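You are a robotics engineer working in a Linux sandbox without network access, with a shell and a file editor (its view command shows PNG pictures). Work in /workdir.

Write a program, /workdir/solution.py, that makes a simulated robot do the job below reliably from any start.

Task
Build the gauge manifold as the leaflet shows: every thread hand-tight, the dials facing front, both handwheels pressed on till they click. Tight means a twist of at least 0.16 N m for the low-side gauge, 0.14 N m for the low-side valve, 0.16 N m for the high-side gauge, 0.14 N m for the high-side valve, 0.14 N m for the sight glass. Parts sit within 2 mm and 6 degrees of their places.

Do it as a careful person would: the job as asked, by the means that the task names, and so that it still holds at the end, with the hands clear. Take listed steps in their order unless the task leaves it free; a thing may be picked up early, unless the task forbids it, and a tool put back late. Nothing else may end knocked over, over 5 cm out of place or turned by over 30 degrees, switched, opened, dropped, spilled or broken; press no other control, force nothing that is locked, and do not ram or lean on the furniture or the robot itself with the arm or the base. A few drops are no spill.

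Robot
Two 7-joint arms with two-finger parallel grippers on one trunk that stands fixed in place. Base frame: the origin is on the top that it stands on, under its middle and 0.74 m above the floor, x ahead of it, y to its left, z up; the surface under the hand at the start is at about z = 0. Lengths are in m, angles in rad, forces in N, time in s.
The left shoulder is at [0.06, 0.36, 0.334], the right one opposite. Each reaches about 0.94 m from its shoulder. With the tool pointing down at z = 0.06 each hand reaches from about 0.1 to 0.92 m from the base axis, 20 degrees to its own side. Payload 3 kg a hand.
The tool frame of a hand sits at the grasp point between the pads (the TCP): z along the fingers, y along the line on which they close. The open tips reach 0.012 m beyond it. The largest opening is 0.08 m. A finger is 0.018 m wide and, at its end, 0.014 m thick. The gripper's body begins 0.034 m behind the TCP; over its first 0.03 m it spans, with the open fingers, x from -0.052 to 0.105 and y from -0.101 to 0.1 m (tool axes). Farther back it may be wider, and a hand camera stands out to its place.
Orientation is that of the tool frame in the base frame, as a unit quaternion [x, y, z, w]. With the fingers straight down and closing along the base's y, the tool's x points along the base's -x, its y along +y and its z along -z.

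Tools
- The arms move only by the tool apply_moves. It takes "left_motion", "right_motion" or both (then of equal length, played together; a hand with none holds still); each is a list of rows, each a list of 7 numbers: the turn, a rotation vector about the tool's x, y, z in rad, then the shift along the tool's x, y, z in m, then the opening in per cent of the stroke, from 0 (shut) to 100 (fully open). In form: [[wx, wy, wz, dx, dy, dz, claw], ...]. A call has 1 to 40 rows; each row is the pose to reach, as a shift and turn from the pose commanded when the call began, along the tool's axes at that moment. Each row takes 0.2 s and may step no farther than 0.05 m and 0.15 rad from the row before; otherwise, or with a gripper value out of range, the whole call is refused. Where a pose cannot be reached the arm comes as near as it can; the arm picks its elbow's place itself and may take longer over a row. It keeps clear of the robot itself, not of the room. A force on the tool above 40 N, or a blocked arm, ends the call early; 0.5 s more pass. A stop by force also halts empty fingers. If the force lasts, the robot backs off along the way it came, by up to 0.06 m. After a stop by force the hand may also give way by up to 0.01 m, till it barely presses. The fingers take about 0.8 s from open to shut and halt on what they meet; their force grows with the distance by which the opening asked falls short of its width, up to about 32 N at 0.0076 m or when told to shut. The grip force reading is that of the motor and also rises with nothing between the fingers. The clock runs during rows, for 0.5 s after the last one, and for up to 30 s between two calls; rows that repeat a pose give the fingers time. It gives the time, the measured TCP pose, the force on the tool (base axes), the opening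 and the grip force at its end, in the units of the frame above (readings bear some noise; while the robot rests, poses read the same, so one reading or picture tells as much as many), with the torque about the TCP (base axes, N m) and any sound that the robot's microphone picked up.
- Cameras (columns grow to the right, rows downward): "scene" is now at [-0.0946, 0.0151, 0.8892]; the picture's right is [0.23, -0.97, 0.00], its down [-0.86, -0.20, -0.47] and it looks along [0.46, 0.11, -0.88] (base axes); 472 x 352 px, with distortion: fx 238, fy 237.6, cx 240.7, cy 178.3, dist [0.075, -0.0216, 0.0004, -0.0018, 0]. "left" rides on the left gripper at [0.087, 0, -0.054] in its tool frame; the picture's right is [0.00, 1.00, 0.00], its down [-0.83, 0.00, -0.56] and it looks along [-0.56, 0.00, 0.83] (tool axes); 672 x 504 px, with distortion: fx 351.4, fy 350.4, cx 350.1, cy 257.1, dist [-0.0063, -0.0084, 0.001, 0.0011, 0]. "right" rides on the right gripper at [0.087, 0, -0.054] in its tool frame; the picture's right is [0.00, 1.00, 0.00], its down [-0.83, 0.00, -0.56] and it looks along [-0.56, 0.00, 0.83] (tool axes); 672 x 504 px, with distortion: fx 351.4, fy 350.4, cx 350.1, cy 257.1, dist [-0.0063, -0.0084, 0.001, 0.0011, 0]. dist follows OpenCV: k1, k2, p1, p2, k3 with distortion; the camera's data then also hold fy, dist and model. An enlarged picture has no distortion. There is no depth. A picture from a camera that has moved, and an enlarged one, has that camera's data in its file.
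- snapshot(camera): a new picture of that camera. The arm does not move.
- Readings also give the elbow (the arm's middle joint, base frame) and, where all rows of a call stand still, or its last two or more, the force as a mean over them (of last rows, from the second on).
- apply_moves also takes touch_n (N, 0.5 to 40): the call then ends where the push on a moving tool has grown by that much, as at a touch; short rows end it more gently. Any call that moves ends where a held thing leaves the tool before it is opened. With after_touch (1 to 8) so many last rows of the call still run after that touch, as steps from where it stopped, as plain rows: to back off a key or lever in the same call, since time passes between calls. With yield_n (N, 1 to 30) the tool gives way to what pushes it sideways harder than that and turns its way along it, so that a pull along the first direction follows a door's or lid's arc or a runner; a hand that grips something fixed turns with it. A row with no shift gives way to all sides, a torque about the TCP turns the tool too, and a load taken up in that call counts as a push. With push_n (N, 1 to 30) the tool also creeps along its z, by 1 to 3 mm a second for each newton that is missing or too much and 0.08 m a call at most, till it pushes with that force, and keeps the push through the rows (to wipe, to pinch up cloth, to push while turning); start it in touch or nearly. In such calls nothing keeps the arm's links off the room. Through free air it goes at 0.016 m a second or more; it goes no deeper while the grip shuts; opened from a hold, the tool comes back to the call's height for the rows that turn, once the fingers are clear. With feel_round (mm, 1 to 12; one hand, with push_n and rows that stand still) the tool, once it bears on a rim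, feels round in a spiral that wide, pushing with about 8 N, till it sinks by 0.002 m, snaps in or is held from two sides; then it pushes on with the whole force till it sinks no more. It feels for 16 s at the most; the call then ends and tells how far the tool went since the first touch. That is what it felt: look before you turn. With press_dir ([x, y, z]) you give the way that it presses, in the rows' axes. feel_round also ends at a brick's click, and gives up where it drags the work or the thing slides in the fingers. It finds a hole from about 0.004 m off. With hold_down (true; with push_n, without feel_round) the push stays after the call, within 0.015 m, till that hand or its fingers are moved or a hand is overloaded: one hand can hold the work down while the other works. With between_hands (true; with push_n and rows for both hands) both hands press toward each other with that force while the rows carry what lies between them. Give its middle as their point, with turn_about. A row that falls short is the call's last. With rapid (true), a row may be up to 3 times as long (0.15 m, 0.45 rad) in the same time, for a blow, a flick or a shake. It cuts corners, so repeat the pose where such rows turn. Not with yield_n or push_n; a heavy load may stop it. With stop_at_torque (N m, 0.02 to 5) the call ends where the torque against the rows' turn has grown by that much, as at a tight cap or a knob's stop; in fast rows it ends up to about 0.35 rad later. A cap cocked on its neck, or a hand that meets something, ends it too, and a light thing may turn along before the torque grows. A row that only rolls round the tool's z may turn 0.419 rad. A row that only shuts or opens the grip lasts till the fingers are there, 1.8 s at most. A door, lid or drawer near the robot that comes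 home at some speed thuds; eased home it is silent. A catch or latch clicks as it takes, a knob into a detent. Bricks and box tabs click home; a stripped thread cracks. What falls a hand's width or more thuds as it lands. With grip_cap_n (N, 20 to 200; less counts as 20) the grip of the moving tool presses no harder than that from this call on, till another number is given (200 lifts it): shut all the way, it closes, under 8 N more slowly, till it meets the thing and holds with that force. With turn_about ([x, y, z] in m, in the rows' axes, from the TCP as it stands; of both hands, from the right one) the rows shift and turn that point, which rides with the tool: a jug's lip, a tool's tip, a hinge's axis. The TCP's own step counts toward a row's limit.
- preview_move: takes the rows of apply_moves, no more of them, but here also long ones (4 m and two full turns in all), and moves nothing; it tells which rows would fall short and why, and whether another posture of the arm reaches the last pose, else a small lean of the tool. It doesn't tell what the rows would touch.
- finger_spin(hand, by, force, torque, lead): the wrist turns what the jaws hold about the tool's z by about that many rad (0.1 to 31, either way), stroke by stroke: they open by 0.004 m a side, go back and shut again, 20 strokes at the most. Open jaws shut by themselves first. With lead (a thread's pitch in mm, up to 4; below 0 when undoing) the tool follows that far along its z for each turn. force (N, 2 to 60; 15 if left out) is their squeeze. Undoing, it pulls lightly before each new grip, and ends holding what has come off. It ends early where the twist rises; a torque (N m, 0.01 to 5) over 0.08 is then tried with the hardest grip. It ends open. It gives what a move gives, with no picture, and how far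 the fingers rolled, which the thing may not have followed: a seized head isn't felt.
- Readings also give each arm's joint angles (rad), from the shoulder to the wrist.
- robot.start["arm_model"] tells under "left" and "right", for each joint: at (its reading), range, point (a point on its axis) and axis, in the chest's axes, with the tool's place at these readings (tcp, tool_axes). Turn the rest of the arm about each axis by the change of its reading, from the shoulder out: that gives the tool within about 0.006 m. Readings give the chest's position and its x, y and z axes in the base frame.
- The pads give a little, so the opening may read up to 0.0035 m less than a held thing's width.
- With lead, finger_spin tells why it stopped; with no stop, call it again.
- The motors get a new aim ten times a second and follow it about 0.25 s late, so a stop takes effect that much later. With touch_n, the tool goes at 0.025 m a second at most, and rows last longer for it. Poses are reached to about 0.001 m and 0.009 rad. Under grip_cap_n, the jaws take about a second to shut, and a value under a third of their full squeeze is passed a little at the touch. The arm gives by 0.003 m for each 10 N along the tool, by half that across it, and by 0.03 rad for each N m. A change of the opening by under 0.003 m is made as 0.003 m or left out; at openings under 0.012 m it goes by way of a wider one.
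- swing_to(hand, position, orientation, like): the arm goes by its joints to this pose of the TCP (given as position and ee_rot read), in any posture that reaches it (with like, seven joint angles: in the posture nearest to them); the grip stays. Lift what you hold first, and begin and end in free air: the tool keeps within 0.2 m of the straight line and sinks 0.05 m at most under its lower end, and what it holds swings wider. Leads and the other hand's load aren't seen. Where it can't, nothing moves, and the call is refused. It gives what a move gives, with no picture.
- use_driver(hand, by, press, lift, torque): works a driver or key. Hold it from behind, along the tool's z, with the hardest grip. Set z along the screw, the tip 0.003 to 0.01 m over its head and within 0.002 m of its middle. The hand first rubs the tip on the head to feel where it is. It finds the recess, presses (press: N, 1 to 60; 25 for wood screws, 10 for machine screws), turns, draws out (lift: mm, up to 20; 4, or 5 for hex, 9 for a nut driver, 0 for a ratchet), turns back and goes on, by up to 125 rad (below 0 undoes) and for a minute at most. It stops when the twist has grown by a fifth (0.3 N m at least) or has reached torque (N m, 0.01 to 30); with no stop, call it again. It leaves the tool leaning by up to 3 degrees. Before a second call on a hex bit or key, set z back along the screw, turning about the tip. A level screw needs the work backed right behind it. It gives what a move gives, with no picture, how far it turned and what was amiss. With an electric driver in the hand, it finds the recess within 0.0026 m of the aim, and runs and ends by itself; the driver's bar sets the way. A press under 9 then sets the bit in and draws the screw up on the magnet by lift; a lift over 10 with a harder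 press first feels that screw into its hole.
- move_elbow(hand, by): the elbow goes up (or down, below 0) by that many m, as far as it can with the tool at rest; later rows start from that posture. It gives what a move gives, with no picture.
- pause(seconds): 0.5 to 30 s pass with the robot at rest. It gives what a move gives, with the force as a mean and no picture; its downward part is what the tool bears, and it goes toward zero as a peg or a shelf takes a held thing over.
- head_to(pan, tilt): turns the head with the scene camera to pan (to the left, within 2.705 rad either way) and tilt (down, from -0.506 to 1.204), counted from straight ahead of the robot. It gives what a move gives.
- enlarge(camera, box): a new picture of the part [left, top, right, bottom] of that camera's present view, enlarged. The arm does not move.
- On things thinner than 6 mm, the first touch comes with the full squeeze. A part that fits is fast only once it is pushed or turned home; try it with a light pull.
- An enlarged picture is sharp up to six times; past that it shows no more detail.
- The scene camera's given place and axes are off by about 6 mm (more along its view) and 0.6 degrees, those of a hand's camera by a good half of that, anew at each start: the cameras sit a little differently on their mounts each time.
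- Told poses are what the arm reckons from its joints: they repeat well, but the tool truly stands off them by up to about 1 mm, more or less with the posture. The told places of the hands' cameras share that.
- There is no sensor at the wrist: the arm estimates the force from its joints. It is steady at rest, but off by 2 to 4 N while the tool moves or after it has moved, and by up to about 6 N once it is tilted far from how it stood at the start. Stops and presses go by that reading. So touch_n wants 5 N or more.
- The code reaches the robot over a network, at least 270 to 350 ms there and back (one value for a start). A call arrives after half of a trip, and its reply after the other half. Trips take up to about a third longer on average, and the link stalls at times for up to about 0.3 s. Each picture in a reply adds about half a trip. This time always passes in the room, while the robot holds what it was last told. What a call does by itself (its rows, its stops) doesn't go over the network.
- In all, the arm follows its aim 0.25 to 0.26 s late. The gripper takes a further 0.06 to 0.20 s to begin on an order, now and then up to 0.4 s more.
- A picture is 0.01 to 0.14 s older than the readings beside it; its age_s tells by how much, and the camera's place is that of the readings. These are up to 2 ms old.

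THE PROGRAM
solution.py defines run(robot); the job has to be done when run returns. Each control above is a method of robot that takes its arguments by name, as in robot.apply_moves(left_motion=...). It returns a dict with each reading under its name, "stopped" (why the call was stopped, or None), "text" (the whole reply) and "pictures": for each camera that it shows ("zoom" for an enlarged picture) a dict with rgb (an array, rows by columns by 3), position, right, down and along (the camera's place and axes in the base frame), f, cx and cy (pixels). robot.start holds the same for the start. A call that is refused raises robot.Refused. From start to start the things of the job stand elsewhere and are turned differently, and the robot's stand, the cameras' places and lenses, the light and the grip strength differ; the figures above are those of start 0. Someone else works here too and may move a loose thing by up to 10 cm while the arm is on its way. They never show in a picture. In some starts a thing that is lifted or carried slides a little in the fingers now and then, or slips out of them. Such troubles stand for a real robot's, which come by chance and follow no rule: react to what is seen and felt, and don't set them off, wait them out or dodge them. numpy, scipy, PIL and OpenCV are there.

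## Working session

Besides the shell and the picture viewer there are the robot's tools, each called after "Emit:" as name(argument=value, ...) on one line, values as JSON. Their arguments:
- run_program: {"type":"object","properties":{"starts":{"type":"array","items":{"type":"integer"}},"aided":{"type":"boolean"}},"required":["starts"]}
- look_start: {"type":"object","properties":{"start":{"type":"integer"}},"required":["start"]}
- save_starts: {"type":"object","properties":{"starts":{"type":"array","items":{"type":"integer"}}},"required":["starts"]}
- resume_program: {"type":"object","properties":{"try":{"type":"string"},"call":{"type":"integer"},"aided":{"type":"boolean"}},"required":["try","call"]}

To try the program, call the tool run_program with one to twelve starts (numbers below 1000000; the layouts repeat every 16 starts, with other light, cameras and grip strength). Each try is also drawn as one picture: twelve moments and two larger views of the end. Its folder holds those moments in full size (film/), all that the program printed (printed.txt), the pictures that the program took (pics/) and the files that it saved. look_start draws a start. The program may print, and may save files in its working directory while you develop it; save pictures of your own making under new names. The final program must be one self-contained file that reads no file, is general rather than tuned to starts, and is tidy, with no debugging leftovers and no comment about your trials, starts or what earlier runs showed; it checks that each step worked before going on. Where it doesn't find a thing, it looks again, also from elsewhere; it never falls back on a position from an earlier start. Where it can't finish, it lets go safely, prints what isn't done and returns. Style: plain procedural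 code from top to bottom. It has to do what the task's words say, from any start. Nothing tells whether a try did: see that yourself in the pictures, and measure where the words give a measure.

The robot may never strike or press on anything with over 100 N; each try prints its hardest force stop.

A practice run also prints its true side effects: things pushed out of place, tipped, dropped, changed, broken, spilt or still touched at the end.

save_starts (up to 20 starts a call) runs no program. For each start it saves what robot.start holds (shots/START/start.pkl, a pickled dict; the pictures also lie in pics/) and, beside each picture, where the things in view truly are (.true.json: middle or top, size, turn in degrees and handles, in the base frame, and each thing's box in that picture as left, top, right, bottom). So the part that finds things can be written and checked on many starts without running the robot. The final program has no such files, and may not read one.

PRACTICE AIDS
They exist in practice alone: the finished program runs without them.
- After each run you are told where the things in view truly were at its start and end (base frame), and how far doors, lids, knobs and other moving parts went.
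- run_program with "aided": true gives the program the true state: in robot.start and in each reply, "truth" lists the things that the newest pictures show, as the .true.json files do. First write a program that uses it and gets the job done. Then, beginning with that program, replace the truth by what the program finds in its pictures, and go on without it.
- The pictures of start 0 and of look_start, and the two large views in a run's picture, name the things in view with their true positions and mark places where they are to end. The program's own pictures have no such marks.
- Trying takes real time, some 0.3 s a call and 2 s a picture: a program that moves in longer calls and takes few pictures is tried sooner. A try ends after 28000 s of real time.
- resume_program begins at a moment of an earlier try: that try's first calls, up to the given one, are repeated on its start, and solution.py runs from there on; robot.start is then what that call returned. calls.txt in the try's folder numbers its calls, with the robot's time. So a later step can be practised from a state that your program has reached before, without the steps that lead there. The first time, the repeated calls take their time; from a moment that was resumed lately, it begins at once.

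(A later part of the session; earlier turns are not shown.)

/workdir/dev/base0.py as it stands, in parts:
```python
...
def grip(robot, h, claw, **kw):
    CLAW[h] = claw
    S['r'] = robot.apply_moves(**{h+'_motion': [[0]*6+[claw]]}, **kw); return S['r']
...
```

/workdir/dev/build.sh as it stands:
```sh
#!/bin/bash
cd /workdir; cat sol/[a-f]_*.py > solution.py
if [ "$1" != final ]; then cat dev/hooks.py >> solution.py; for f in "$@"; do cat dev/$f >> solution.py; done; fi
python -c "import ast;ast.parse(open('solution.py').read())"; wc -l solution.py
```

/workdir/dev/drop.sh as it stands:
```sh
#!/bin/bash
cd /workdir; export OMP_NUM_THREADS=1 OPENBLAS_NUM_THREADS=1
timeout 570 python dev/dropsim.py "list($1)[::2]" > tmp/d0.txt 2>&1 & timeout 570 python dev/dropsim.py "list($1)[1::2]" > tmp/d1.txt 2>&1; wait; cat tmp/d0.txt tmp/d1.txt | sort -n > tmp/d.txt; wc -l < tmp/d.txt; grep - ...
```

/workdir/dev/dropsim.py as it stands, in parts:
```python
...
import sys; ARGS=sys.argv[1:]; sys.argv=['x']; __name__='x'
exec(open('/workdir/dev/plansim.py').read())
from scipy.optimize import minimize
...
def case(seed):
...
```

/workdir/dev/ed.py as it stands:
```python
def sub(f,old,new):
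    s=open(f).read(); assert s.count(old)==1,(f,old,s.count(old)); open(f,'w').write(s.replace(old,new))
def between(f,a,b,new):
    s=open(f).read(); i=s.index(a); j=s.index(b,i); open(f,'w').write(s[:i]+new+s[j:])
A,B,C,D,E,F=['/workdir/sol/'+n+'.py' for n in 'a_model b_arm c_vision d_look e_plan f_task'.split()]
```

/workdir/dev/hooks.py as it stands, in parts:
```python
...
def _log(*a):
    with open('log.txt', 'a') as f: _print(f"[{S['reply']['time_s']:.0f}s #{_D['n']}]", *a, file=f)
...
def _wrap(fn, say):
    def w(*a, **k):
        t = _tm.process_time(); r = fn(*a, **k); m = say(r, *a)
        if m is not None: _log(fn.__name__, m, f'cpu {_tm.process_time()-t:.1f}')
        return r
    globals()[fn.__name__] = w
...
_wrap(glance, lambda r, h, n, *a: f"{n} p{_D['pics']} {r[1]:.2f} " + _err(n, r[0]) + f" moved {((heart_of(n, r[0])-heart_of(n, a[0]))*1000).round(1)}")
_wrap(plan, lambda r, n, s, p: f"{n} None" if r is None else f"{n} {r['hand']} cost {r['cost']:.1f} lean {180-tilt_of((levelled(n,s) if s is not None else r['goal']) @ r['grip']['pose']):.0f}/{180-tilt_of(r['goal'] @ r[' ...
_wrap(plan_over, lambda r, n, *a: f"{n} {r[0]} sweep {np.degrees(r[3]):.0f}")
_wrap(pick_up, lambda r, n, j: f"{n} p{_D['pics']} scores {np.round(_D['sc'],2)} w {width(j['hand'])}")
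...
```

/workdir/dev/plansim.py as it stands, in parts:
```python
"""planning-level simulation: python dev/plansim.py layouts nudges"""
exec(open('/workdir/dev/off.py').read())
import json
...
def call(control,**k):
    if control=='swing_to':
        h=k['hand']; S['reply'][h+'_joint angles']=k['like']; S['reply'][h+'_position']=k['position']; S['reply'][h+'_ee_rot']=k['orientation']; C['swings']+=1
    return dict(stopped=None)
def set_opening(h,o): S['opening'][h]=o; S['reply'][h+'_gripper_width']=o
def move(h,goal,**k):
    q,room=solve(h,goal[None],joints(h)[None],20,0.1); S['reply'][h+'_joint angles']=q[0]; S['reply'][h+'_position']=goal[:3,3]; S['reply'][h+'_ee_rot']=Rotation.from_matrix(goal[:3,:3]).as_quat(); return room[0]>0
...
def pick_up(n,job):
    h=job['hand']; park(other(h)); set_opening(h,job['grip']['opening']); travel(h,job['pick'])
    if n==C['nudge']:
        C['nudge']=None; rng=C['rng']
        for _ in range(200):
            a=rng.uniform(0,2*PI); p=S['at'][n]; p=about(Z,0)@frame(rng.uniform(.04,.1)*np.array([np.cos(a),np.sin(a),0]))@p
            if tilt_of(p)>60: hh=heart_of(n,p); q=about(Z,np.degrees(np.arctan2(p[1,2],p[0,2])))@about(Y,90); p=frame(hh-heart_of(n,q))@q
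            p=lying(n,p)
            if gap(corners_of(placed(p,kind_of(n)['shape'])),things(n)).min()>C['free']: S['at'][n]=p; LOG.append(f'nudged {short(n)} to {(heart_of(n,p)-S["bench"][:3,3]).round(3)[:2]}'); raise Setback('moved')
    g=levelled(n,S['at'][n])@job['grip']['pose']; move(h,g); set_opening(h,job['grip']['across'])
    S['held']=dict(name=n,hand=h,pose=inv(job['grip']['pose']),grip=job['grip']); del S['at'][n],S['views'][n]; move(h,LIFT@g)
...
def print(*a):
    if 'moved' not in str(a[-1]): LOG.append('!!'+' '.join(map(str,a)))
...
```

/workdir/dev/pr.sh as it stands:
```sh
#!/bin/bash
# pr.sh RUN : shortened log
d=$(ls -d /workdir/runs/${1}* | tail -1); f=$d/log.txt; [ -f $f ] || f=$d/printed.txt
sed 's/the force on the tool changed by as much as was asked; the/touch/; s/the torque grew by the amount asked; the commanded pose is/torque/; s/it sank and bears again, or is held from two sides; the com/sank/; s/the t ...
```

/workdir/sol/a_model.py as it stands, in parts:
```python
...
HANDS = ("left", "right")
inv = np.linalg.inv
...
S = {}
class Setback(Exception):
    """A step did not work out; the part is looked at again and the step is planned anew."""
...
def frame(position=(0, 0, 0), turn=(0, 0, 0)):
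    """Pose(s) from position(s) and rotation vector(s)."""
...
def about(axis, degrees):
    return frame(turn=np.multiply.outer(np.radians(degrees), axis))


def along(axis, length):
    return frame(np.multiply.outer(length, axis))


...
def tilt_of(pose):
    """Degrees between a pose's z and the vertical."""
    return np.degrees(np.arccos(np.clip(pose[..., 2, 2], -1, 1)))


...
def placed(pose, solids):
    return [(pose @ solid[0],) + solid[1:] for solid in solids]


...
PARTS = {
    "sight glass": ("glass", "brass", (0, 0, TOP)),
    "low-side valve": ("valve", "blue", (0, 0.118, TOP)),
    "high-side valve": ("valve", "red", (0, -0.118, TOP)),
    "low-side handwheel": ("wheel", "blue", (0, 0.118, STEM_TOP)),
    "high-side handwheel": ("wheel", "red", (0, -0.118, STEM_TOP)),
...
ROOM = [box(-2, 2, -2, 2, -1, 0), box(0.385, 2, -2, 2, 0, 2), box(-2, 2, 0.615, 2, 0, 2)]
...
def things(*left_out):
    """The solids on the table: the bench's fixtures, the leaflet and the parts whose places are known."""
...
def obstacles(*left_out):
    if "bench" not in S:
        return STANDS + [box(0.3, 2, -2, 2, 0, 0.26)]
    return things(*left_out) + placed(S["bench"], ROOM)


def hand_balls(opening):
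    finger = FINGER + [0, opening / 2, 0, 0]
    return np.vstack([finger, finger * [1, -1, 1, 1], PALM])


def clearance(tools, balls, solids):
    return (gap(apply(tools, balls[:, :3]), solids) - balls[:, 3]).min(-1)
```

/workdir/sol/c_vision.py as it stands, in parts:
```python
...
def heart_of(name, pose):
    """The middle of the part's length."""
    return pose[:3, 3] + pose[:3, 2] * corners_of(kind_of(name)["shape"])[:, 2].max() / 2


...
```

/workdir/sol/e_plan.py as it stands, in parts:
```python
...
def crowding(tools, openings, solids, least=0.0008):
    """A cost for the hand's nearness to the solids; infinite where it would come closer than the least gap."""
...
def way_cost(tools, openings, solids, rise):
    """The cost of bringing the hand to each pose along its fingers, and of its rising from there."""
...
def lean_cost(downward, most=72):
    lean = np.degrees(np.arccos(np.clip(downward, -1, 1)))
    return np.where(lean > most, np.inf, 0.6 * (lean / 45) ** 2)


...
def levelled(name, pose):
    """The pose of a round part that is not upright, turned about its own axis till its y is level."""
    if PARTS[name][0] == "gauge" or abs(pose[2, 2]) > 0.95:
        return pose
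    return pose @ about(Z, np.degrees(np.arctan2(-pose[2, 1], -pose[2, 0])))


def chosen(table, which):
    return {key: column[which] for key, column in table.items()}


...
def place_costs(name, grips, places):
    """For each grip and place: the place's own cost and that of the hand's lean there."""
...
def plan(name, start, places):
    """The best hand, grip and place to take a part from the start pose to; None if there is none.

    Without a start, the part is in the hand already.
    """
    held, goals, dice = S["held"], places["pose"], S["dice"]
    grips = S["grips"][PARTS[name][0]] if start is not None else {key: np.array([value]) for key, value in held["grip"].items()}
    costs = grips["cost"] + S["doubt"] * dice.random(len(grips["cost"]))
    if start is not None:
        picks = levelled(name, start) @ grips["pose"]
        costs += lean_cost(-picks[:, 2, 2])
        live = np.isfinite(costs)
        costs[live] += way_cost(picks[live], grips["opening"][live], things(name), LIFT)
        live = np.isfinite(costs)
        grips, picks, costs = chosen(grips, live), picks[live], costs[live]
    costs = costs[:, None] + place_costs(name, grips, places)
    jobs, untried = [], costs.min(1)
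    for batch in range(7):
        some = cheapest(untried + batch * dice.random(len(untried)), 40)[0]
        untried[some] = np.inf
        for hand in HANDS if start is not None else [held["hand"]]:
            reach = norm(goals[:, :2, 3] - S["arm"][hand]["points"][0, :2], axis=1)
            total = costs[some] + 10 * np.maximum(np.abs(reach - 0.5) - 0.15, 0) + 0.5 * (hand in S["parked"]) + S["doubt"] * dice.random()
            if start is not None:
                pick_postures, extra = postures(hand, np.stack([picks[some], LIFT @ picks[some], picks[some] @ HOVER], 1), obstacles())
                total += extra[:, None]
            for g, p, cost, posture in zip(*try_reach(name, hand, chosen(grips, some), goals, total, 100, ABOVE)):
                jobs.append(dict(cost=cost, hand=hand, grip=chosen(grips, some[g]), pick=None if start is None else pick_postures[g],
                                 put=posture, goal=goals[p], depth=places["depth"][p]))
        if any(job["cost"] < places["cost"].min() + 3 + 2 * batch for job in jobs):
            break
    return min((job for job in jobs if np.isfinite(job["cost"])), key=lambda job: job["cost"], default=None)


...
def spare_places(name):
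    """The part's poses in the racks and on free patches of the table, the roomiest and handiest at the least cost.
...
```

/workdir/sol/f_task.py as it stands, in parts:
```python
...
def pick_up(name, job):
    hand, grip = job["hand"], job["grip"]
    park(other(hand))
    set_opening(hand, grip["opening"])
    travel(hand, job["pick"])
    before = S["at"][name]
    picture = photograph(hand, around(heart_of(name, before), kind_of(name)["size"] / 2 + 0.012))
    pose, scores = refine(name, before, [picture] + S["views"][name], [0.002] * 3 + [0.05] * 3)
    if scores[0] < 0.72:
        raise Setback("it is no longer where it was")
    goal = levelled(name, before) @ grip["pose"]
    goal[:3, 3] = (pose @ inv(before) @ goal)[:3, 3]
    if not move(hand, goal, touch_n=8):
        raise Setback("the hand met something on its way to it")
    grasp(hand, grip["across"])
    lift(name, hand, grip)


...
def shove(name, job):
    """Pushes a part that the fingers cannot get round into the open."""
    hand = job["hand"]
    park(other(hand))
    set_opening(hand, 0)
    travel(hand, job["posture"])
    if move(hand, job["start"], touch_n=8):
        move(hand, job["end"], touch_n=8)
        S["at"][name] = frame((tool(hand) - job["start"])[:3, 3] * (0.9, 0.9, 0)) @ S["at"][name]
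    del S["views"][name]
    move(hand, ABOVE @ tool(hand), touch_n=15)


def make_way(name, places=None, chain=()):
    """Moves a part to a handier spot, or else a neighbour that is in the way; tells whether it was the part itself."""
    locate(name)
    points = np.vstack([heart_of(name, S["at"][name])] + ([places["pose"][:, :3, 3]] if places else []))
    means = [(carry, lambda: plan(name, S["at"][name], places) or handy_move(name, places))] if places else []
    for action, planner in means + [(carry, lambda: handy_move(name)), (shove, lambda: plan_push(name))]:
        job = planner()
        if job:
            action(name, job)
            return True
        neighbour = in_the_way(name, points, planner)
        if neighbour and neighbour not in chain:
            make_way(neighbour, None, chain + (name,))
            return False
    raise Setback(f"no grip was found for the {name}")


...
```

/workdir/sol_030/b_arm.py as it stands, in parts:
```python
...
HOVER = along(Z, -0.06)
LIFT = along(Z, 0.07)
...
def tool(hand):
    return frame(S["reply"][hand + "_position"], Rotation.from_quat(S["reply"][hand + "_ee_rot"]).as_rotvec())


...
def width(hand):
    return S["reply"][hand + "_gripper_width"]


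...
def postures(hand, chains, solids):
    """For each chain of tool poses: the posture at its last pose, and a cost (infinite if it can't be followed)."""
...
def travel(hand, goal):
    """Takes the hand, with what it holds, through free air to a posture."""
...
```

```bash
cd /workdir; cat > tmp/e.py <<'EOF'
import sys; sys.path.insert(0,'/workdir/dev')
from ed import *
sub(E,'''    Without a start, the part is in the hand already.
''','''    Without a start, the part is in the hand already. A round part on its head can be tipped over toward any side.
''')
sub(E,'''        picks = levelled(name, start) @ grips["pose"]
''','''        sides = dice.uniform(0, 360, len(costs)) if start[2, 2] < -0.95 and PARTS[name][0] != "gauge" else 0
        picks = levelled(name, start) @ about(Z, sides) @ grips["pose"]
''')
sub(E,'''                jobs.append(dict(cost=cost, hand=hand, grip=chosen(grips, some[g]), pick=None if start is None else pick_postures[g],
                                 put=posture, goal=goals[p], depth=places["depth"][p]))
''','''                jobs.append(dict(cost=cost, hand=hand, grip=chosen(grips, some[g]), put=posture, goal=goals[p], depth=places["depth"][p]))
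                if start is not None:
                    jobs[-1].update(posture=pick_postures[g], start=picks[some[g]])
''')
sub(F,'travel(hand, job["pick"])','travel(hand, job["posture"])')
sub(F,'''    goal = levelled(name, before) @ grip["pose"]
    goal[:3, 3] = (pose @ inv(before) @ goal)[:3, 3]
''','''    goal = frame((pose @ inv(before) @ job["start"] - job["start"])[:3, 3]) @ job["start"]
''')
sub('/workdir/dev/plansim.py',"travel(h,job['pick'])","travel(h,job['posture'])")
sub('/workdir/dev/plansim.py',"g=levelled(n,S['at'][n])@job['grip']['pose']; move(h,g)","g=job['start']; move(h,g)")
sub('/workdir/dev/hooks.py',"{180-tilt_of((levelled(n,s) if s is not None else r['goal']) @ r['grip']['pose']):.0f}","{180-tilt_of(r.get('start',r['goal']@r['grip']['pose'])):.0f}")
sub('/workdir/dev/hooks.py',"_wrap(plan_over,","""_wrap(plan_push, lambda r, n: f"{n} None" if r is None else f"{n} {r['hand']} cost {r['cost']:.1f} lean {180-tilt_of(r['start']):.0f} from {r['start'][:3,3]} by {(r['end']-r['start'])[:2,3]}")
_wrap(plan_over,""")
sub('/workdir/dev/hooks.py',"""_wrap(plan, lambda r, n, s, p: f"{n} None" if r is None""","""_wrap(plan, lambda r, n, s, p: None if r is None""")
sub('/workdir/dev/hooks.py',"goal {r['goal'][:3,3]}\")","goal {r['goal'][:3,3]} {tilt_of(r['goal']):.0f}\")")
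EOF
python tmp/e.py; dev/drop.sh "[75,16,43,23,34,49]+list(range(104,180))"; cat tmp/d.txt | sed 's/-side//g; s/no grip was found for the/nogrip/g' | grep 'FAIL\|PUSH\|!!\|tilt 1[678]' | cut -c1-190
```

```text
63
1
16 ok Lwheel [0.04  0.176 0.024] tilt 180 7s: Lwheel>table(14.4) Lwheel>M(4.8)
23 ok glass [ 0.031 -0.001  0.018] tilt 180 26s: glass>table(21.9) glass>table(15.1) glass>M(3.3)
34 ok glass [-0.077  0.149  0.011] tilt 180 20s: glass>table(15.9) glass>M(5.1)
43 ok Lwheel [0.038 0.077 0.015] tilt 180 23s: Lgauge>table(6.1) Lwheel>table(20.3) Lwheel>table(8.7) Lwheel>M(5.0)
49 ok glass [0.081 0.007 0.011] tilt 180 29s: glass>table(20.2) glass>table(12.9) glass>M(2.4)
75 ok Hwheel [ 0.036 -0.098  0.015] tilt 180 269s: Hgauge>rack(2.5) Hwheel>table(6.9) Hwheel>table(6.2) Hwheel>table(6.4) Hwheel>table(6.2) Hwheel>table(6.5) Hwheel>table(6.2) Hwheel>table(6
107 ok glass [-0.106 -0.002  0.011] tilt 180 33s: glass>table(27.9) glass>table(17.5) glass>M(3.8)
109 ok Lwheel [0.062 0.118 0.008] tilt 180 16s: Lwheel>table(21.6) Lwheel>table(15.0) Lwheel>M(3.3)
113 ok Hvalve [ 0.029 -0.103  0.014] tilt 84 23s: Hgauge>rack(1.0) Hvalve PUSH[-0.   -0.03](5.8) Hvalve>table(6.8) Hvalve>M(2.4)
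121 ok Lvalve [-0.028  0.151  0.011] tilt 112 21s: Lgauge>table(6.2) Lvalve PUSH[-0.05 -0.02](2.8) Lvalve>table(9.4) Lvalve>M(4.6)
123 FAIL glass [-0.03   0.086  0.02 ] tilt 84 62s: glass PUSH[ 0.01 -0.03](11.8) !!sight glass - nogrip sight glass !!sight glass - nogrip sight glass !!sight glass - nogrip sight glass
131 ok Lwheel [0.072 0.087 0.008] tilt 180 17s: Lwheel>table(17.3) Lwheel>table(11.1) Lwheel>M(4.8)
138 ok Hwheel [-0.04  -0.207  0.024] tilt 179 8s: Hwheel>table(11.3) Hwheel>M(4.5)
140 ok Hwheel [ 0.112 -0.257  0.008] tilt 180 37s: Hgauge>table(2.2) Hwheel>table(8.6) Hwheel>table(11.0) Hwheel>M(2.9)
141 ok Hvalve [ 0.117 -0.172  0.013] tilt 95 14s: Hvalve PUSH[ 0.   -0.04](4.0) Hvalve>table(10.5) Hvalve>M(3.2)
143 ok Hgauge [ 0.091 -0.042  0.046] tilt 175 40s: Hgauge>table(13.6) Hgauge>table(6.2) Hgauge>rack(2.1) Hgauge>M(1.0)
149 ok Hvalve [-0.024 -0.167  0.014] tilt 80 18s: Hvalve PUSH[-0.06  0.  ](6.4) Hvalve>table(6.8) Hvalve>M(3.1)
157 ok glass [-0.064 -0.018  0.011] tilt 180 63s: Hwheel>table(1.6) glass>table(24.5) glass>table(15.9) glass>M(8.2)
161 ok Hgauge [0.075 0.072 0.034] tilt 97 19s: Hgauge PUSH[ 0.03 -0.05](0.7) Hgauge>table(9.1) Hgauge>rack(1.0) Hgauge>M(0.9)
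```

```bash
cd /workdir; cat > tmp/w.py <<'EOF'
import sys; A=sys.argv[1:]; sys.argv=['x']
exec(open('/workdir/dev/dropsim.py').read())
from builtins import print
name=case(75); print({n:(heart_of(n,q)).round(3) for n,q in S['at'].items() if n not in S['done']})
S['at'].pop('high-side gauge'); g=S['grips']['wheel']
sp=spare_places(name); tl=tilt_of(sp['pose']).round()
flip=np.isfinite(place_costs(name,g,chosen(sp,tl==103))).any(1)
for xy in ((0.155,0.105),(0.15,0.21),(0.35,0.12),(0.24,-0.15),(0.26,0.42)):
    start=frame((*xy,0.016))@about(Y,180); t=(start@about(Z,np.arange(0,360,15))[:,None]@g['pose'][flip]).reshape(-1,4,4); o=np.tile(g['opening'][flip],24)
    c=lean_cost(-t[:,2,2]); c+=crowding(t,o,ROOM[:1]); t,o,c=t[np.isfinite(c)],o[np.isfinite(c)],c[np.isfinite(c)]
    w=way_cost(t,o,things(name),LIFT); f=np.isfinite(w)
    print(xy,len(t),'table cost',np.unique(c.round(1)),'way ok',f.sum(),w.min().round(1),end=' ')
    if f.any():
        for h in HANDS: e=postures(h,np.stack([t[f],LIFT@t[f],t[f]@HOVER],1),obstacles())[1]; print(h,np.isfinite(e).sum(),(e+w[f]).min().round(1),end=' ')
    print()
EOF
OMP_NUM_THREADS=1 python tmp/w.py | sed 's/np.float64//g; s/np.int64//g'
```

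```text
{'high-side handwheel': array([0.291, 0.022, 0.015]), 'low-side gauge': array([0.295, 0.28 , 0.046]), 'high-side gauge': array([ 0.31 , -0.075,  0.052])}
(0.155, 0.105) 816 table cost [0.1 0.7 0.9 1.  1.3] way ok 82 0.0 left 12 2.6 right 28 2.0 
(0.15, 0.21) 816 table cost [0.1 0.7 0.9 1.  1.3] way ok 24 0.5 left 0 inf right 24 1.5 
(0.35, 0.12) 816 table cost [0.1 0.7 0.9 1.  1.3] way ok 0 inf 
(0.24, -0.15) 816 table cost [0.1 0.7 0.9 1.  1.3] way ok 152 0.0 left 92 0.4 right 14 2.8 
(0.26, 0.42) 816 table cost [0.1 0.7 0.9 1.  1.3] way ok 334 0.0 left 90 0.7 right 6 2.7 
```

```bash
cd /workdir; cat > tmp/e.py <<'EOF'
import sys; sys.path.insert(0,'/workdir/dev')
from ed import *
between(E,'''    room = placed(S["bench"], ROOM)
    costs = crowding(tools''','''    return costs


def lean_cost''','''    room, costs = placed(S["bench"], ROOM), np.zeros(len(tools))
    checks = [(tools, room, 0.0008, 0.3), (tools, solids, 0.0008, 1)]
    checks += [(poses, solids + room, least, 0.5) for poses, least in ((tools @ along(Z, -0.025), 0.002), (rise @ tools, 0.004), (tools @ HOVER, 0.008))]
    for poses, near, least, weight in checks:
        live = np.isfinite(costs)
        costs[live] += weight * crowding(poses[live], openings[live], near, least)
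''')
between(E,'''    costs = grips["cost"] + S["doubt"] * dice.random(len(grips["cost"]))''','''        costs += lean_cost(-picks[:, 2, 2])''','''    on_head = start is not None and start[2, 2] < -0.95 and PARTS[name][0] != "gauge"
    grips = chosen(grips, np.tile(np.arange(len(grips["cost"])), 12 if on_head else 1))
    costs = grips["cost"] + S["doubt"] * dice.random(len(grips["cost"]))
    if start is not None:
        picks = levelled(name, start) @ about(Z, dice.uniform(0, 360, len(costs)) if on_head else 0) @ grips["pose"]
''')
EOF
python tmp/e.py; dev/drop.sh "[75,16,43,23,34,49,107,109,131,157,123]+list(range(166,230))"; cat tmp/d.txt | sed 's/-side//g; s/no grip was found for the/nogrip/g' | grep 'FAIL\|PUSH\|!!\|tilt 1[678]' | cut -c1-190
```

```text
32
1
16 ok Lwheel [0.04  0.176 0.024] tilt 180 26s: Lwheel>table(14.8) Lwheel>M(4.8)
23 ok glass [ 0.031 -0.001  0.018] tilt 180 34s: glass>table(12.2) glass>M(3.4)
34 ok glass [-0.077  0.149  0.011] tilt 180 22s: glass>table(17.4) glass>M(3.1)
43 ok Lwheel [0.038 0.077 0.015] tilt 180 49s: Lgauge>table(6.1) Lwheel>table(15.1) Lwheel>M(5.8)
49 ok glass [0.081 0.007 0.011] tilt 180 57s: glass>table(14.2) glass>table(4.6) glass>M(1.2)
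75 ok Hwheel [ 0.036 -0.098  0.015] tilt 180 59s: Hgauge>rack(2.5) Hwheel>table(17.5) Hwheel>table(7.9) Hwheel>M(3.0)
107 ok glass [-0.106 -0.002  0.011] tilt 180 59s: glass>table(27.3) glass>table(18.5) !!sight glass - the left arm found no way to its goal glass>M(3.9)
109 ok Lwheel [0.062 0.118 0.008] tilt 180 53s: Lwheel>table(21.0) Lwheel>table(14.0) Lwheel>M(3.3)
123 FAIL glass [-0.03   0.086  0.02 ] tilt 84 86s: glass PUSH[ 0.01 -0.03](11.8) !!sight glass - nogrip sight glass !!sight glass - nogrip sight glass !!sight glass - nogrip sight glass
131 ok Lwheel [0.072 0.087 0.008] tilt 180 20s: Lwheel>table(15.4) Lwheel>M(4.8)
157 ok glass [-0.064 -0.018  0.011] tilt 180 114s: Hwheel>table(1.6) glass>table(23.5) glass>table(15.1) glass>M(8.2)
168 ok Hvalve [ 0.039 -0.119  0.011] tilt 107 33s: Hvalve PUSH[-0.01 -0.03](8.5) Hgauge>table(5.0) Hvalve>table(6.3) Hvalve>M(3.2)
176 ok Lvalve [0.01  0.167 0.015] tilt 63 30s: Lvalve PUSH[-0.03  0.  ](7.3) Lvalve>table(10.8) Lvalve>table(6.3) Lvalve>M(4.0)
177 ok Hwheel [-0.069 -0.189  0.024] tilt 179 46s: Hwheel>table(8.7) Hwheel>M(2.5)
181 ok Hwheel [-0.082 -0.271  0.008] tilt 179 25s: Hwheel>table(8.7) Hwheel>M(2.5)
187 ok Hwheel [ 0.108 -0.11   0.008] tilt 180 79s: Hgauge>rack(2.5) Hwheel>table(17.9) Hwheel>table(8.5) Hwheel>M(3.0)
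```

```bash
cd /workdir; cat > dev/x5.py <<'EOF'

# practice probe: every part is dropped on purpose once or twice
_DR = dict(rng=None, left={})
_put_down, _run, _persist = put_down, run, persist
def _drop(tag):
    held = S['held']; _log('DROP', held['name'], tag, 'at', (tool(held['hand']) @ held['pose'])[:3, 3] - S['bench'][:3, 3]); _DR['left'][held['name']] -= 1
    S['held'] = None; set_opening(held['hand'], width(held['hand']) + 0.02); call('pause', seconds=1.5)
    raise Setback('dropped on purpose')
def put_down(job):
    rng, held = _DR['rng'], S['held']
    if _DR['left'][held['name']] > 0 and rng.random() < 0.8:
        how = rng.integers(3)
        if how == 0 : _drop('after lift')
        travel(job['hand'], job['put'])
        if how == 2:
            goal = frame((*rng.normal(0, 0.025, 2), rng.uniform(0.02, 0.07))) @ tool(job['hand'])
            if clearance(goal, hand_balls(0.08), obstacles()) > 0.02: move(job['hand'], goal, touch_n=10)
        _drop('over the place')
    return _put_down(job)
def persist(step, *names, tries=10): return _persist(step, *names, tries=tries + 2 * (tries == 10))
def run(robot):
    _DR['rng'] = np.random.default_rng(int(abs(sum(robot.start['left_position'])) * 1e4) + int(robot.start['pictures']['scene']['rgb'].sum()))
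    _DR['left'] = {n: 2 for n in PARTS}; _run(robot)
EOF
dev/build.sh x5.py
```

```text
1725 solution.py
```

Emit:
run_program(starts=[32,35,39,43], aided=true)

```text
start 32: the program ran to its end; ended at 1079 s after 492 calls; force stops 0; side effects: none; picture: runs/031_start32/film.png
truly, at the start (base frame, m): sight glass middle [0.256, -0.192, 0.011], turned -19.0 degrees; low-side valve middle [0.349, 0.123, 0.011], turned -58.0 degrees; high-side valve middle [0.106, 0.148, 0.011], turned -44.0 degrees; low-side handwheel middle [0.129, 0.219, 0.008], turned -48.0 degrees; high-side handwheel middle [0.145, 0.016, 0.008], turned 65.0 degrees; low-side gauge middle [0.389, 0.4, 0.013], turned 67.0 degrees; high-side gauge middle [0.323, -0.028, 0.013], turned -110.0 degrees; leaflet middle [0.518, 0.118, 0.133], turned -88.0 degrees; hose chart middle [0.539, -0.5, 0.133], turned -90.0 degrees; blue coupling middle [0.252, -0.313, 0.008], turned -173.0 degrees; green coupling middle [0.207, -0.228, 0.008], turned -173.0 degrees
truly, at the end (base frame, m): sight glass middle [0.255, 0.12, 0.048], turned 143.0 degrees; low-side valve middle [0.255, 0.238, 0.056], turned 15.0 degrees; high-side valve middle [0.255, 0.002, 0.056], turned 50.0 degrees; low-side handwheel middle [0.115, 0.252, 0.008], turned -88.0 degrees; high-side handwheel middle [0.145, 0.016, 0.008], turned 65.0 degrees; low-side gauge middle [0.389, 0.4, 0.013], turned 67.0 degrees; high-side gauge middle [0.323, -0.028, 0.013], turned -110.0 degrees
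Not done: low-side handwheel, high-side handwheel, low-side gauge, high-side gauge

start 35: the program ran to its end; ended at 2196 s after 1036 calls; force stops 0; side effects: none; picture: runs/031_start35/film.png
truly, at the start (base frame, m): sight glass middle [0.49, -0.138, 0.011], turned -42.0 degrees; low-side valve middle [0.448, 0.062, 0.011], turned -89.0 degrees; high-side valve middle [0.464, -0.018, 0.011], turned 168.0 degrees; low-side handwheel middle [0.193, 0.174, 0.008], turned -111.0 degrees; high-side handwheel middle [0.234, 0.102, 0.008], turned 88.0 degrees; low-side gauge middle [0.41, 0.315, 0.052], turned -90.0 degrees; high-side gauge middle [0.435, -0.002, 0.026], turned -28.0 degrees; leaflet middle [0.616, 0.132, 0.133], turned -90.0 degrees; hose chart middle [0.639, -0.5, 0.133], turned -90.0 degrees; blue coupling middle [0.352, -0.312, 0.008], turned -173.0 degrees; green coupling middle [0.307, -0.227, 0.008], turned -173.0 degrees; red coupling middle [0.262, -0.292, 0.008], turned -173.0 degrees; yellow coupling middle [0.217, -0.182, 0.008], turned -173.0 degrees
truly, at the end (base frame, m): sight glass middle [0.355, 0.12, 0.048], turned -87.0 degrees; low-side valve middle [0.355, 0.238, 0.056], turned -76.0 degrees; high-side valve middle [0.355, 0.002, 0.056], turned 143.0 degrees; low-side handwheel middle [0.355, 0.238, 0.074], turned 3.0 degrees; high-side handwheel middle [0.355, 0.002, 0.074], turned 66.0 degrees; low-side gauge middle [0.355, 0.172, 0.082], turned -89.0 degrees; high-side gauge middle [0.355, 0.068, 0.082], turned -89.0 degrees
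The gauge manifold is built.

start 39: the program ran to its end; ended at 1922 s after 817 calls; force stops 0; side effects: none; picture: runs/031_start39/film.png
truly, at the start (base frame, m): sight glass middle [0.471, 0.068, 0.011], turned 120.0 degrees; low-side valve middle [0.191, 0.088, 0.011], turned -85.0 degrees; high-side valve middle [0.295, -0.068, 0.011], turned 141.0 degrees; low-side handwheel middle [0.213, 0.182, 0.008], turned 93.0 degrees; high-side handwheel middle [0.216, -0.023, 0.008], turned -13.0 degrees; low-side gauge middle [0.406, 0.309, 0.013], turned -118.0 degrees; high-side gauge middle [0.41, -0.125, 0.052], turned -90.0 degrees; leaflet middle [0.615, 0.124, 0.133], turned -88.0 degrees; blue coupling middle [0.352, -0.362, 0.008], turned -173.0 degrees; green coupling middle [0.307, -0.277, 0.008], turned -173.0 degrees; hose chart middle [0.639, -0.55, 0.133], turned -90.0 degrees; red coupling middle [0.262, -0.342, 0.008], turned -173.0 degrees; yellow coupling middle [0.217, -0.232, 0.008], turned -173.0 degrees
truly, at the end (base frame, m): sight glass middle [0.355, 0.07, 0.048], turned -74.0 degrees; low-side valve middle [0.355, 0.188, 0.056], turned 10.0 degrees; high-side valve middle [0.355, -0.048, 0.056], turned -103.0 degrees; low-side handwheel middle [0.355, 0.188, 0.074], turned -161.0 degrees; high-side handwheel middle [0.355, -0.048, 0.074], turned 172.0 degrees; low-side gauge middle [0.355, 0.122, 0.082], turned -89.0 degrees; high-side gauge middle [0.355, 0.018, 0.082], turned -89.0 degrees
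The gauge manifold is built.

start 43: the program ran to its end; ended at 827 s after 362 calls; force stops 2, the hardest at 154 N; side effects: none; picture: runs/031_start43/film.png
truly, at the start (base frame, m): sight glass middle [0.334, 0.068, 0.011], turned 170.0 degrees; low-side valve middle [0.065, 0.127, 0.011], turned -87.0 degrees; high-side valve middle [0.12, 0.059, 0.011], turned 170.0 degrees; low-side handwheel middle [0.156, 0.173, 0.008], turned 159.0 degrees; high-side handwheel middle [0.146, -0.02, 0.008], turned 14.0 degrees; low-side gauge middle [0.295, 0.28, 0.046], turned -54.0 degrees; high-side gauge middle [0.31, -0.075, 0.052], turned -90.0 degrees; leaflet middle [0.5, 0.192, 0.133], turned -91.0 degrees; hose chart middle [0.539, -0.5, 0.133], turned -90.0 degrees; blue coupling middle [0.252, -0.313, 0.008], turned -173.0 degrees; green coupling middle [0.207, -0.228, 0.008], turned -173.0 degrees
truly, at the end (base frame, m): sight glass middle [0.255, 0.12, 0.048], turned -90.0 degrees; low-side valve middle [0.233, -0.12, 0.011], turned -178.0 degrees; high-side valve middle [0.12, 0.059, 0.011], turned 170.0 degrees; low-side handwheel middle [0.156, 0.173, 0.008], turned 159.0 degrees; high-side handwheel middle [0.146, -0.02, 0.008], turned 14.0 degrees; low-side gauge middle [0.295, 0.28, 0.046], turned -54.0 degrees; high-side gauge middle [0.292, -0.058, 0.029], turned -133.0 degrees
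Not done: low-side valve, high-side valve, low-side handwheel, high-side handwheel, low-side gauge, high-side gauge
```

```bash
cd /workdir; ls runs | tail -5; dev/pr.sh 031_start43 215 | grep -v '^ [lhs]' | awk '/glass DONE/{f=1} f' | head -75
```

```text
030_start31
031_start32
031_start35
031_start39
031_start43
[253s #109] install sight glass DONE
[259s #117] take_stock p21
[289s #126] measure low valve p24 scores [0.96 0.95] at [0.0645 0.1261 0.0113] tilt 89 ERR [-0.5 -0.9 0.3] ttilt 90 tyaw -87.0 yaw -86
[289s #126] plan low valve right cost 2.2 lean 9/10 across 0.024 open 0.039 gc 0.1 goal [0.173 0.1157 0.011 ] 90
[289s #126] plan low valve right cost 8.6 lean 9/10 across 0.024 open 0.039 gc 0.1 goal [ 0.2658 -0.1498 0.011 ] 90
[310s #134] pick_up low valve p25 scores [0.92 0.95 0.91] w 0.0242
[314s #135] REFUSED swing_to was refused: it found no way there; nothing moved from [ 0.873 0.178 0.354 2.517 0.82 -0.023 -0.565] [0.2935 0.1136 0.1636] to [ 1.31 -0.1812 -0.2644 2.5906 2.7623 -0.476 1.2982] [ 0.268
[314s #135] REFUSED swing_to was refused: it found no way there; nothing moved from [ 0.873 0.178 0.354 2.517 0.82 -0.023 -0.565] [0.2935 0.1136 0.1636] to [ 1.0983 -0.0002 0.0395 2.5517 1.8008 -0.2492 0.3594] [ 0.3
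[317s #136] REFUSED swing_to was refused: it found no way there; nothing moved from [ 0.969 0.087 0.213 2.545 1.265 -0.141 -0.056] [0.3476 0.056 0.1943] to [ 1.0983 -0.0002 0.0395 2.5517 1.8008 -0.2492 0.3594] [ 0.3
[317s #136] REFUSED swing_to was refused: it found no way there; nothing moved from [ 0.969 0.087 0.213 2.545 1.265 -0.141 -0.056] [0.3476 0.056 0.1943] to [ 1.4802 -0.2233 -0.2943 2.3911 2.7623 -0.476 1.3584] [ 0.2
[317s #136] REFUSED swing_to was refused: it found no way there; nothing moved from [ 0.969 0.087 0.213 2.545 1.265 -0.141 -0.056] [0.3476 0.056 0.1943] to [ 1.2246 -0.0681 -0.0407 2.468 2.0137 -0.3085 0.6512] [0.35
[320s #137] SWING off right [ 0.97 0.09 0.21 2.54 1.26 -0.14 -0.06] like [ 1.1 0.01 0.09 2.51 1.64 -0.22 0.3 ] got [ 0.96 0. 0.23 2.52 1.61 -0.22 0.33]
[321s #138] REFUSED swing_to was refused: it found no way there; nothing moved from [ 1.173 -0.07 0.009 2.47 2.021 -0.3 0.641] [0.3519 0.0065 0.2581] to [ 1.4802 -0.2233 -0.2943 2.3911 2.7623 -0.476 1.3584] [ 0.2655
[328s #142] glance low valve p26 0.95 at [ 0.244 -0.1501 0.0498] tilt 92 ERR [-1. -0.1 -0.2] ttilt 92 tyaw 167.0 yaw 180 moved [-0.7 -0.3 -0.5]
[331s #143] stop {'touch_n': 6} touch z 0.0191 w 0.0242 F [0.0, -0.1, 2.0]
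[346s #150] measure low valve p28 scores [0.53 0.94] at [ 0.243 -0.1498 0.0105] tilt 87 ERR [-2. 0.2 -0.5] ttilt 90 tyaw -180.0 yaw -166
[353s #158] take_stock p29
[378s #165] measure low valve p32 scores [0.69 0.59] at [ 0.1522 0.1759 -0.0095] tilt 0 ERR [-92.8 325.9 -20.5] ttilt 90 tyaw -180.0 yaw 10
[401s #176] measure low valve p36 scores [0.96 0.96] at [ 0.2458 -0.1503 0.0122] tilt 89 ERR [ 0.8 -0.3 1.2] ttilt 90 tyaw -180.0 yaw 179
[401s #176] plan low valve left cost 4.7 lean 39/50 across 0.024 open 0.039 gc 0.1 goal [0.2549 0.2382 0.04 ] 0
[416s #183] pick_up low valve p37 scores [0.94 0.95 0.96] w 0.0242
[416s #183] DROP low valve after lift at [ 0.0115 -0.269 0.0816]
[420s #185] !! low valve - dropped on purpose
[427s #194] take_stock p38
[453s #201] measure low valve p41 scores [0.69 0.59] at [ 0.1527 0.1773 -0.0108] tilt 0 ERR [-80.3 297.3 -21.8] ttilt 90 tyaw -178.0 yaw -10
[479s #211] measure low valve p44 scores [0.56 0.61] at [0.1635 0.1795 0.0083] tilt 139 ERR [-69.5 299.5 -2.7] ttilt 90 tyaw -178.0 yaw 110
[498s #220] measure low valve p47 scores [0.95 0.95] at [ 0.2335 -0.1197 0.0127] tilt 89 ERR [0.5 0.3 1.7] ttilt 90 tyaw -178.0 yaw 96
[498s #220] plan low valve right cost 5.6 lean 39/50 across 0.024 open 0.039 gc 0.1 goal [0.2549 0.2382 0.04 ] 0
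[513s #225] SWING off right [ 0.43 -0.21 0.07 2.14 -0.17 1.54 -0.15] like [ 1.05 0.28 0.09 2.51 -0.36 1. -0.16] got [ 0.94 0.2 0.1 2.44 -0.35 1.11 -0.14]
[513s #225] stop swing_to {} the force on the tool passed its limit at 154 N (the readin z 0.1115 w 0.0394 F [-1.0, 0.8, 6.1]
[513s #225] !! low valve - the right arm's swing fell short: stopped (right hand): the force on the tool passed its limit at 154 N (the readings are from after the stop); the commanded pose is now the measured one
[519s #226] SWING off right [ 0.94 0.2 0.1 2.44 -0.35 1.11 -0.14] like [ 0.79 0.01 0.04 2.63 0.13 0.81 -2.94] got [ 0.62 0.01 0.2 2.63 0.12 0.81 -2.94]
[524s #230] measure low valve p49 scores [0.93 0.95] at [ 0.233 -0.1197 0.0113] tilt 90 ERR [-0. 0.3 0.3] ttilt 90 tyaw -178.0 yaw 96
[524s #230] plan low valve right cost 6.0 lean 40/50 across 0.024 open 0.039 gc 0.1 goal [0.2549 0.2382 0.04 ] 0
[537s #235] stop {'touch_n': 8} touch z 0.0342 w 0.0391 F [-2.5, -1.2, 1.4]
[537s #235] !! low valve - the hand met something on its way to it
[552s #242] measure low valve p52 scores [0.94 0.95] at [ 0.2332 -0.1192 0.0119] tilt 90 ERR [0.2 0.8 0.9] ttilt 90 tyaw -178.0 yaw 96
[552s #242] plan low valve right cost 6.9 lean 40/50 across 0.024 open 0.032 gc 0.7 goal [0.2549 0.2382 0.04 ] 0
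[566s #247] stop {'touch_n': 8} touch z 0.0249 w 0.0322 F [-0.7, -0.6, 0.9]
[566s #247] !! low valve - the hand met something on its way to it
[582s #255] measure low valve p55 scores [0.95 0.94] at [ 0.234 -0.1194 0.0125] tilt 89 ERR [1. 0.6 1.5] ttilt 90 tyaw -178.0 yaw 91
[582s #255] plan low valve right cost 7.0 lean 39/50 across 0.024 open 0.039 gc 0.1 goal [0.2549 0.2382 0.04 ] 0
[600s #262] stop {'touch_n': 8} touch z 0.0255 w 0.0391 F [-2.1, -0.4, 0.1]
[600s #262] !! low valve - the hand met something on its way to it
[615s #268] SWING off right [-0.06 0.25 0.81 2.34 -0.04 1.65 -2.8 ] like [ 0.53 -0.04 0.02 2.46 0.19 1. -2.72] got [ 0.33 -0.04 0.22 2.46 0.2 1. -2.72]
[615s #269] measure low valve p58 scores [0.96 0.95] at [ 0.2331 -0.119 0.0115] tilt 90 ERR [0.1 1. 0.5] ttilt 90 tyaw -178.0 yaw 91
[615s #269] plan low valve right cost 8.1 lean 40/50 across 0.024 open 0.039 gc 0.1 goal [0.2549 0.2382 0.04 ] 0
[626s #273] stop {'touch_n': 8} touch z 0.0258 w 0.0391 F [-1.8, 0.5, 0.7]
[626s #273] !! low valve - the hand met something on its way to it
[643s #281] measure low valve p61 scores [0.96 0.96] at [ 0.2336 -0.1191 0.0121] tilt 90 ERR [0.6 0.9 1.1] ttilt 90 tyaw -178.0 yaw 92
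[643s #281] plan low valve right cost 11.0 lean 40/50 across 0.024 open 0.039 gc 0.1 goal [0.2549 0.2382 0.04 ] 0
[661s #288] stop {'touch_n': 8} touch z 0.0259 w 0.0391 F [-1.5, 0.0, 2.7]
[661s #288] !! low valve - the hand met something on its way to it
[677s #296] measure low valve p64 scores [0.96 0.95] at [ 0.2338 -0.119 0.0125] tilt 90 ERR [0.8 1. 1.5] ttilt 90 tyaw -178.0 yaw 94
[677s #296] plan low valve left cost 10.2 lean 40/50 across 0.024 open 0.039 gc 0.1 goal [0.2549 0.2382 0.04 ] 0
[689s #300] stop {'touch_n': 8} the force on the tool passed its limit at 40 N (the reading z 0.0255 w 0.0394 F [2.7, -2.0, 1.1]
[689s #300] !! low valve - the hand met something on its way to it
[703s #306] measure low valve p67 scores [0.95 0.95] at [ 0.2334 -0.1193 0.0119] tilt 89 ERR [0.4 0.7 0.9] ttilt 90 tyaw -178.0 yaw 94
[703s #306] plan low valve right cost 7.1 lean 39/50 across 0.024 open 0.039 gc 0.1 goal [0.2549 0.2382 0.04 ] 0
[719s #313] stop {'touch_n': 8} touch z 0.0251 w 0.0391 F [-1.6, -0.2, 2.7]
[719s #313] !! low valve - the hand met something on its way to it
[739s #321] measure low valve p70 scores [0.95 0.94] at [ 0.2335 -0.1196 0.012 ] tilt 90 ERR [0.5 0.4 1. ] ttilt 90 tyaw -178.0 yaw 98
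[739s #321] plan low valve left cost 11.3 lean 40/50 across 0.024 open 0.039 gc 0.1 goal [0.2549 0.2382 0.04 ] 0
[751s #325] stop {'touch_n': 8} touch z 0.0257 w 0.0394 F [2.6, -1.3, 2.1]
[751s #325] !! low valve - the hand met something on its way to it
[765s #331] measure low valve p73 scores [0.95 0.95] at [ 0.2338 -0.1196 0.0128] tilt 89 ERR [0.8 0.4 1.8] ttilt 90 tyaw -178.0 yaw 96
[765s #331] plan low valve right cost 14.7 lean 39/50 across 0.024 open 0.032 gc 0.7 goal [0.2549 0.2382 0.04 ] 0
[784s #338] stop {'touch_n': 8} touch z 0.0249 w 0.0322 F [-1.8, 0.0, 2.6]
[784s #338] !! low valve - the hand met something on its way to it
[803s #346] measure low valve p76 scores [0.94 0.94] at [ 0.2339 -0.1195 0.0121] tilt 90 ERR [0.9 0.5 1.1] ttilt 90 tyaw -178.0 yaw 97
[803s #346] plan low valve right cost 11.1 lean 40/50 across 0.024 open 0.039 gc 0.1 goal [0.2549 0.2382 0.04 ] 0
[819s #353] stop {'touch_n': 8} touch z 0.0259 w 0.0391 F [-2.4, -0.5, 1.1]
[819s #353] !! low valve - the hand met something on its way to it
[827s #356] !! Not done: low valve, high valve, low wheel, high handwheel, low gauge, high gauge
```

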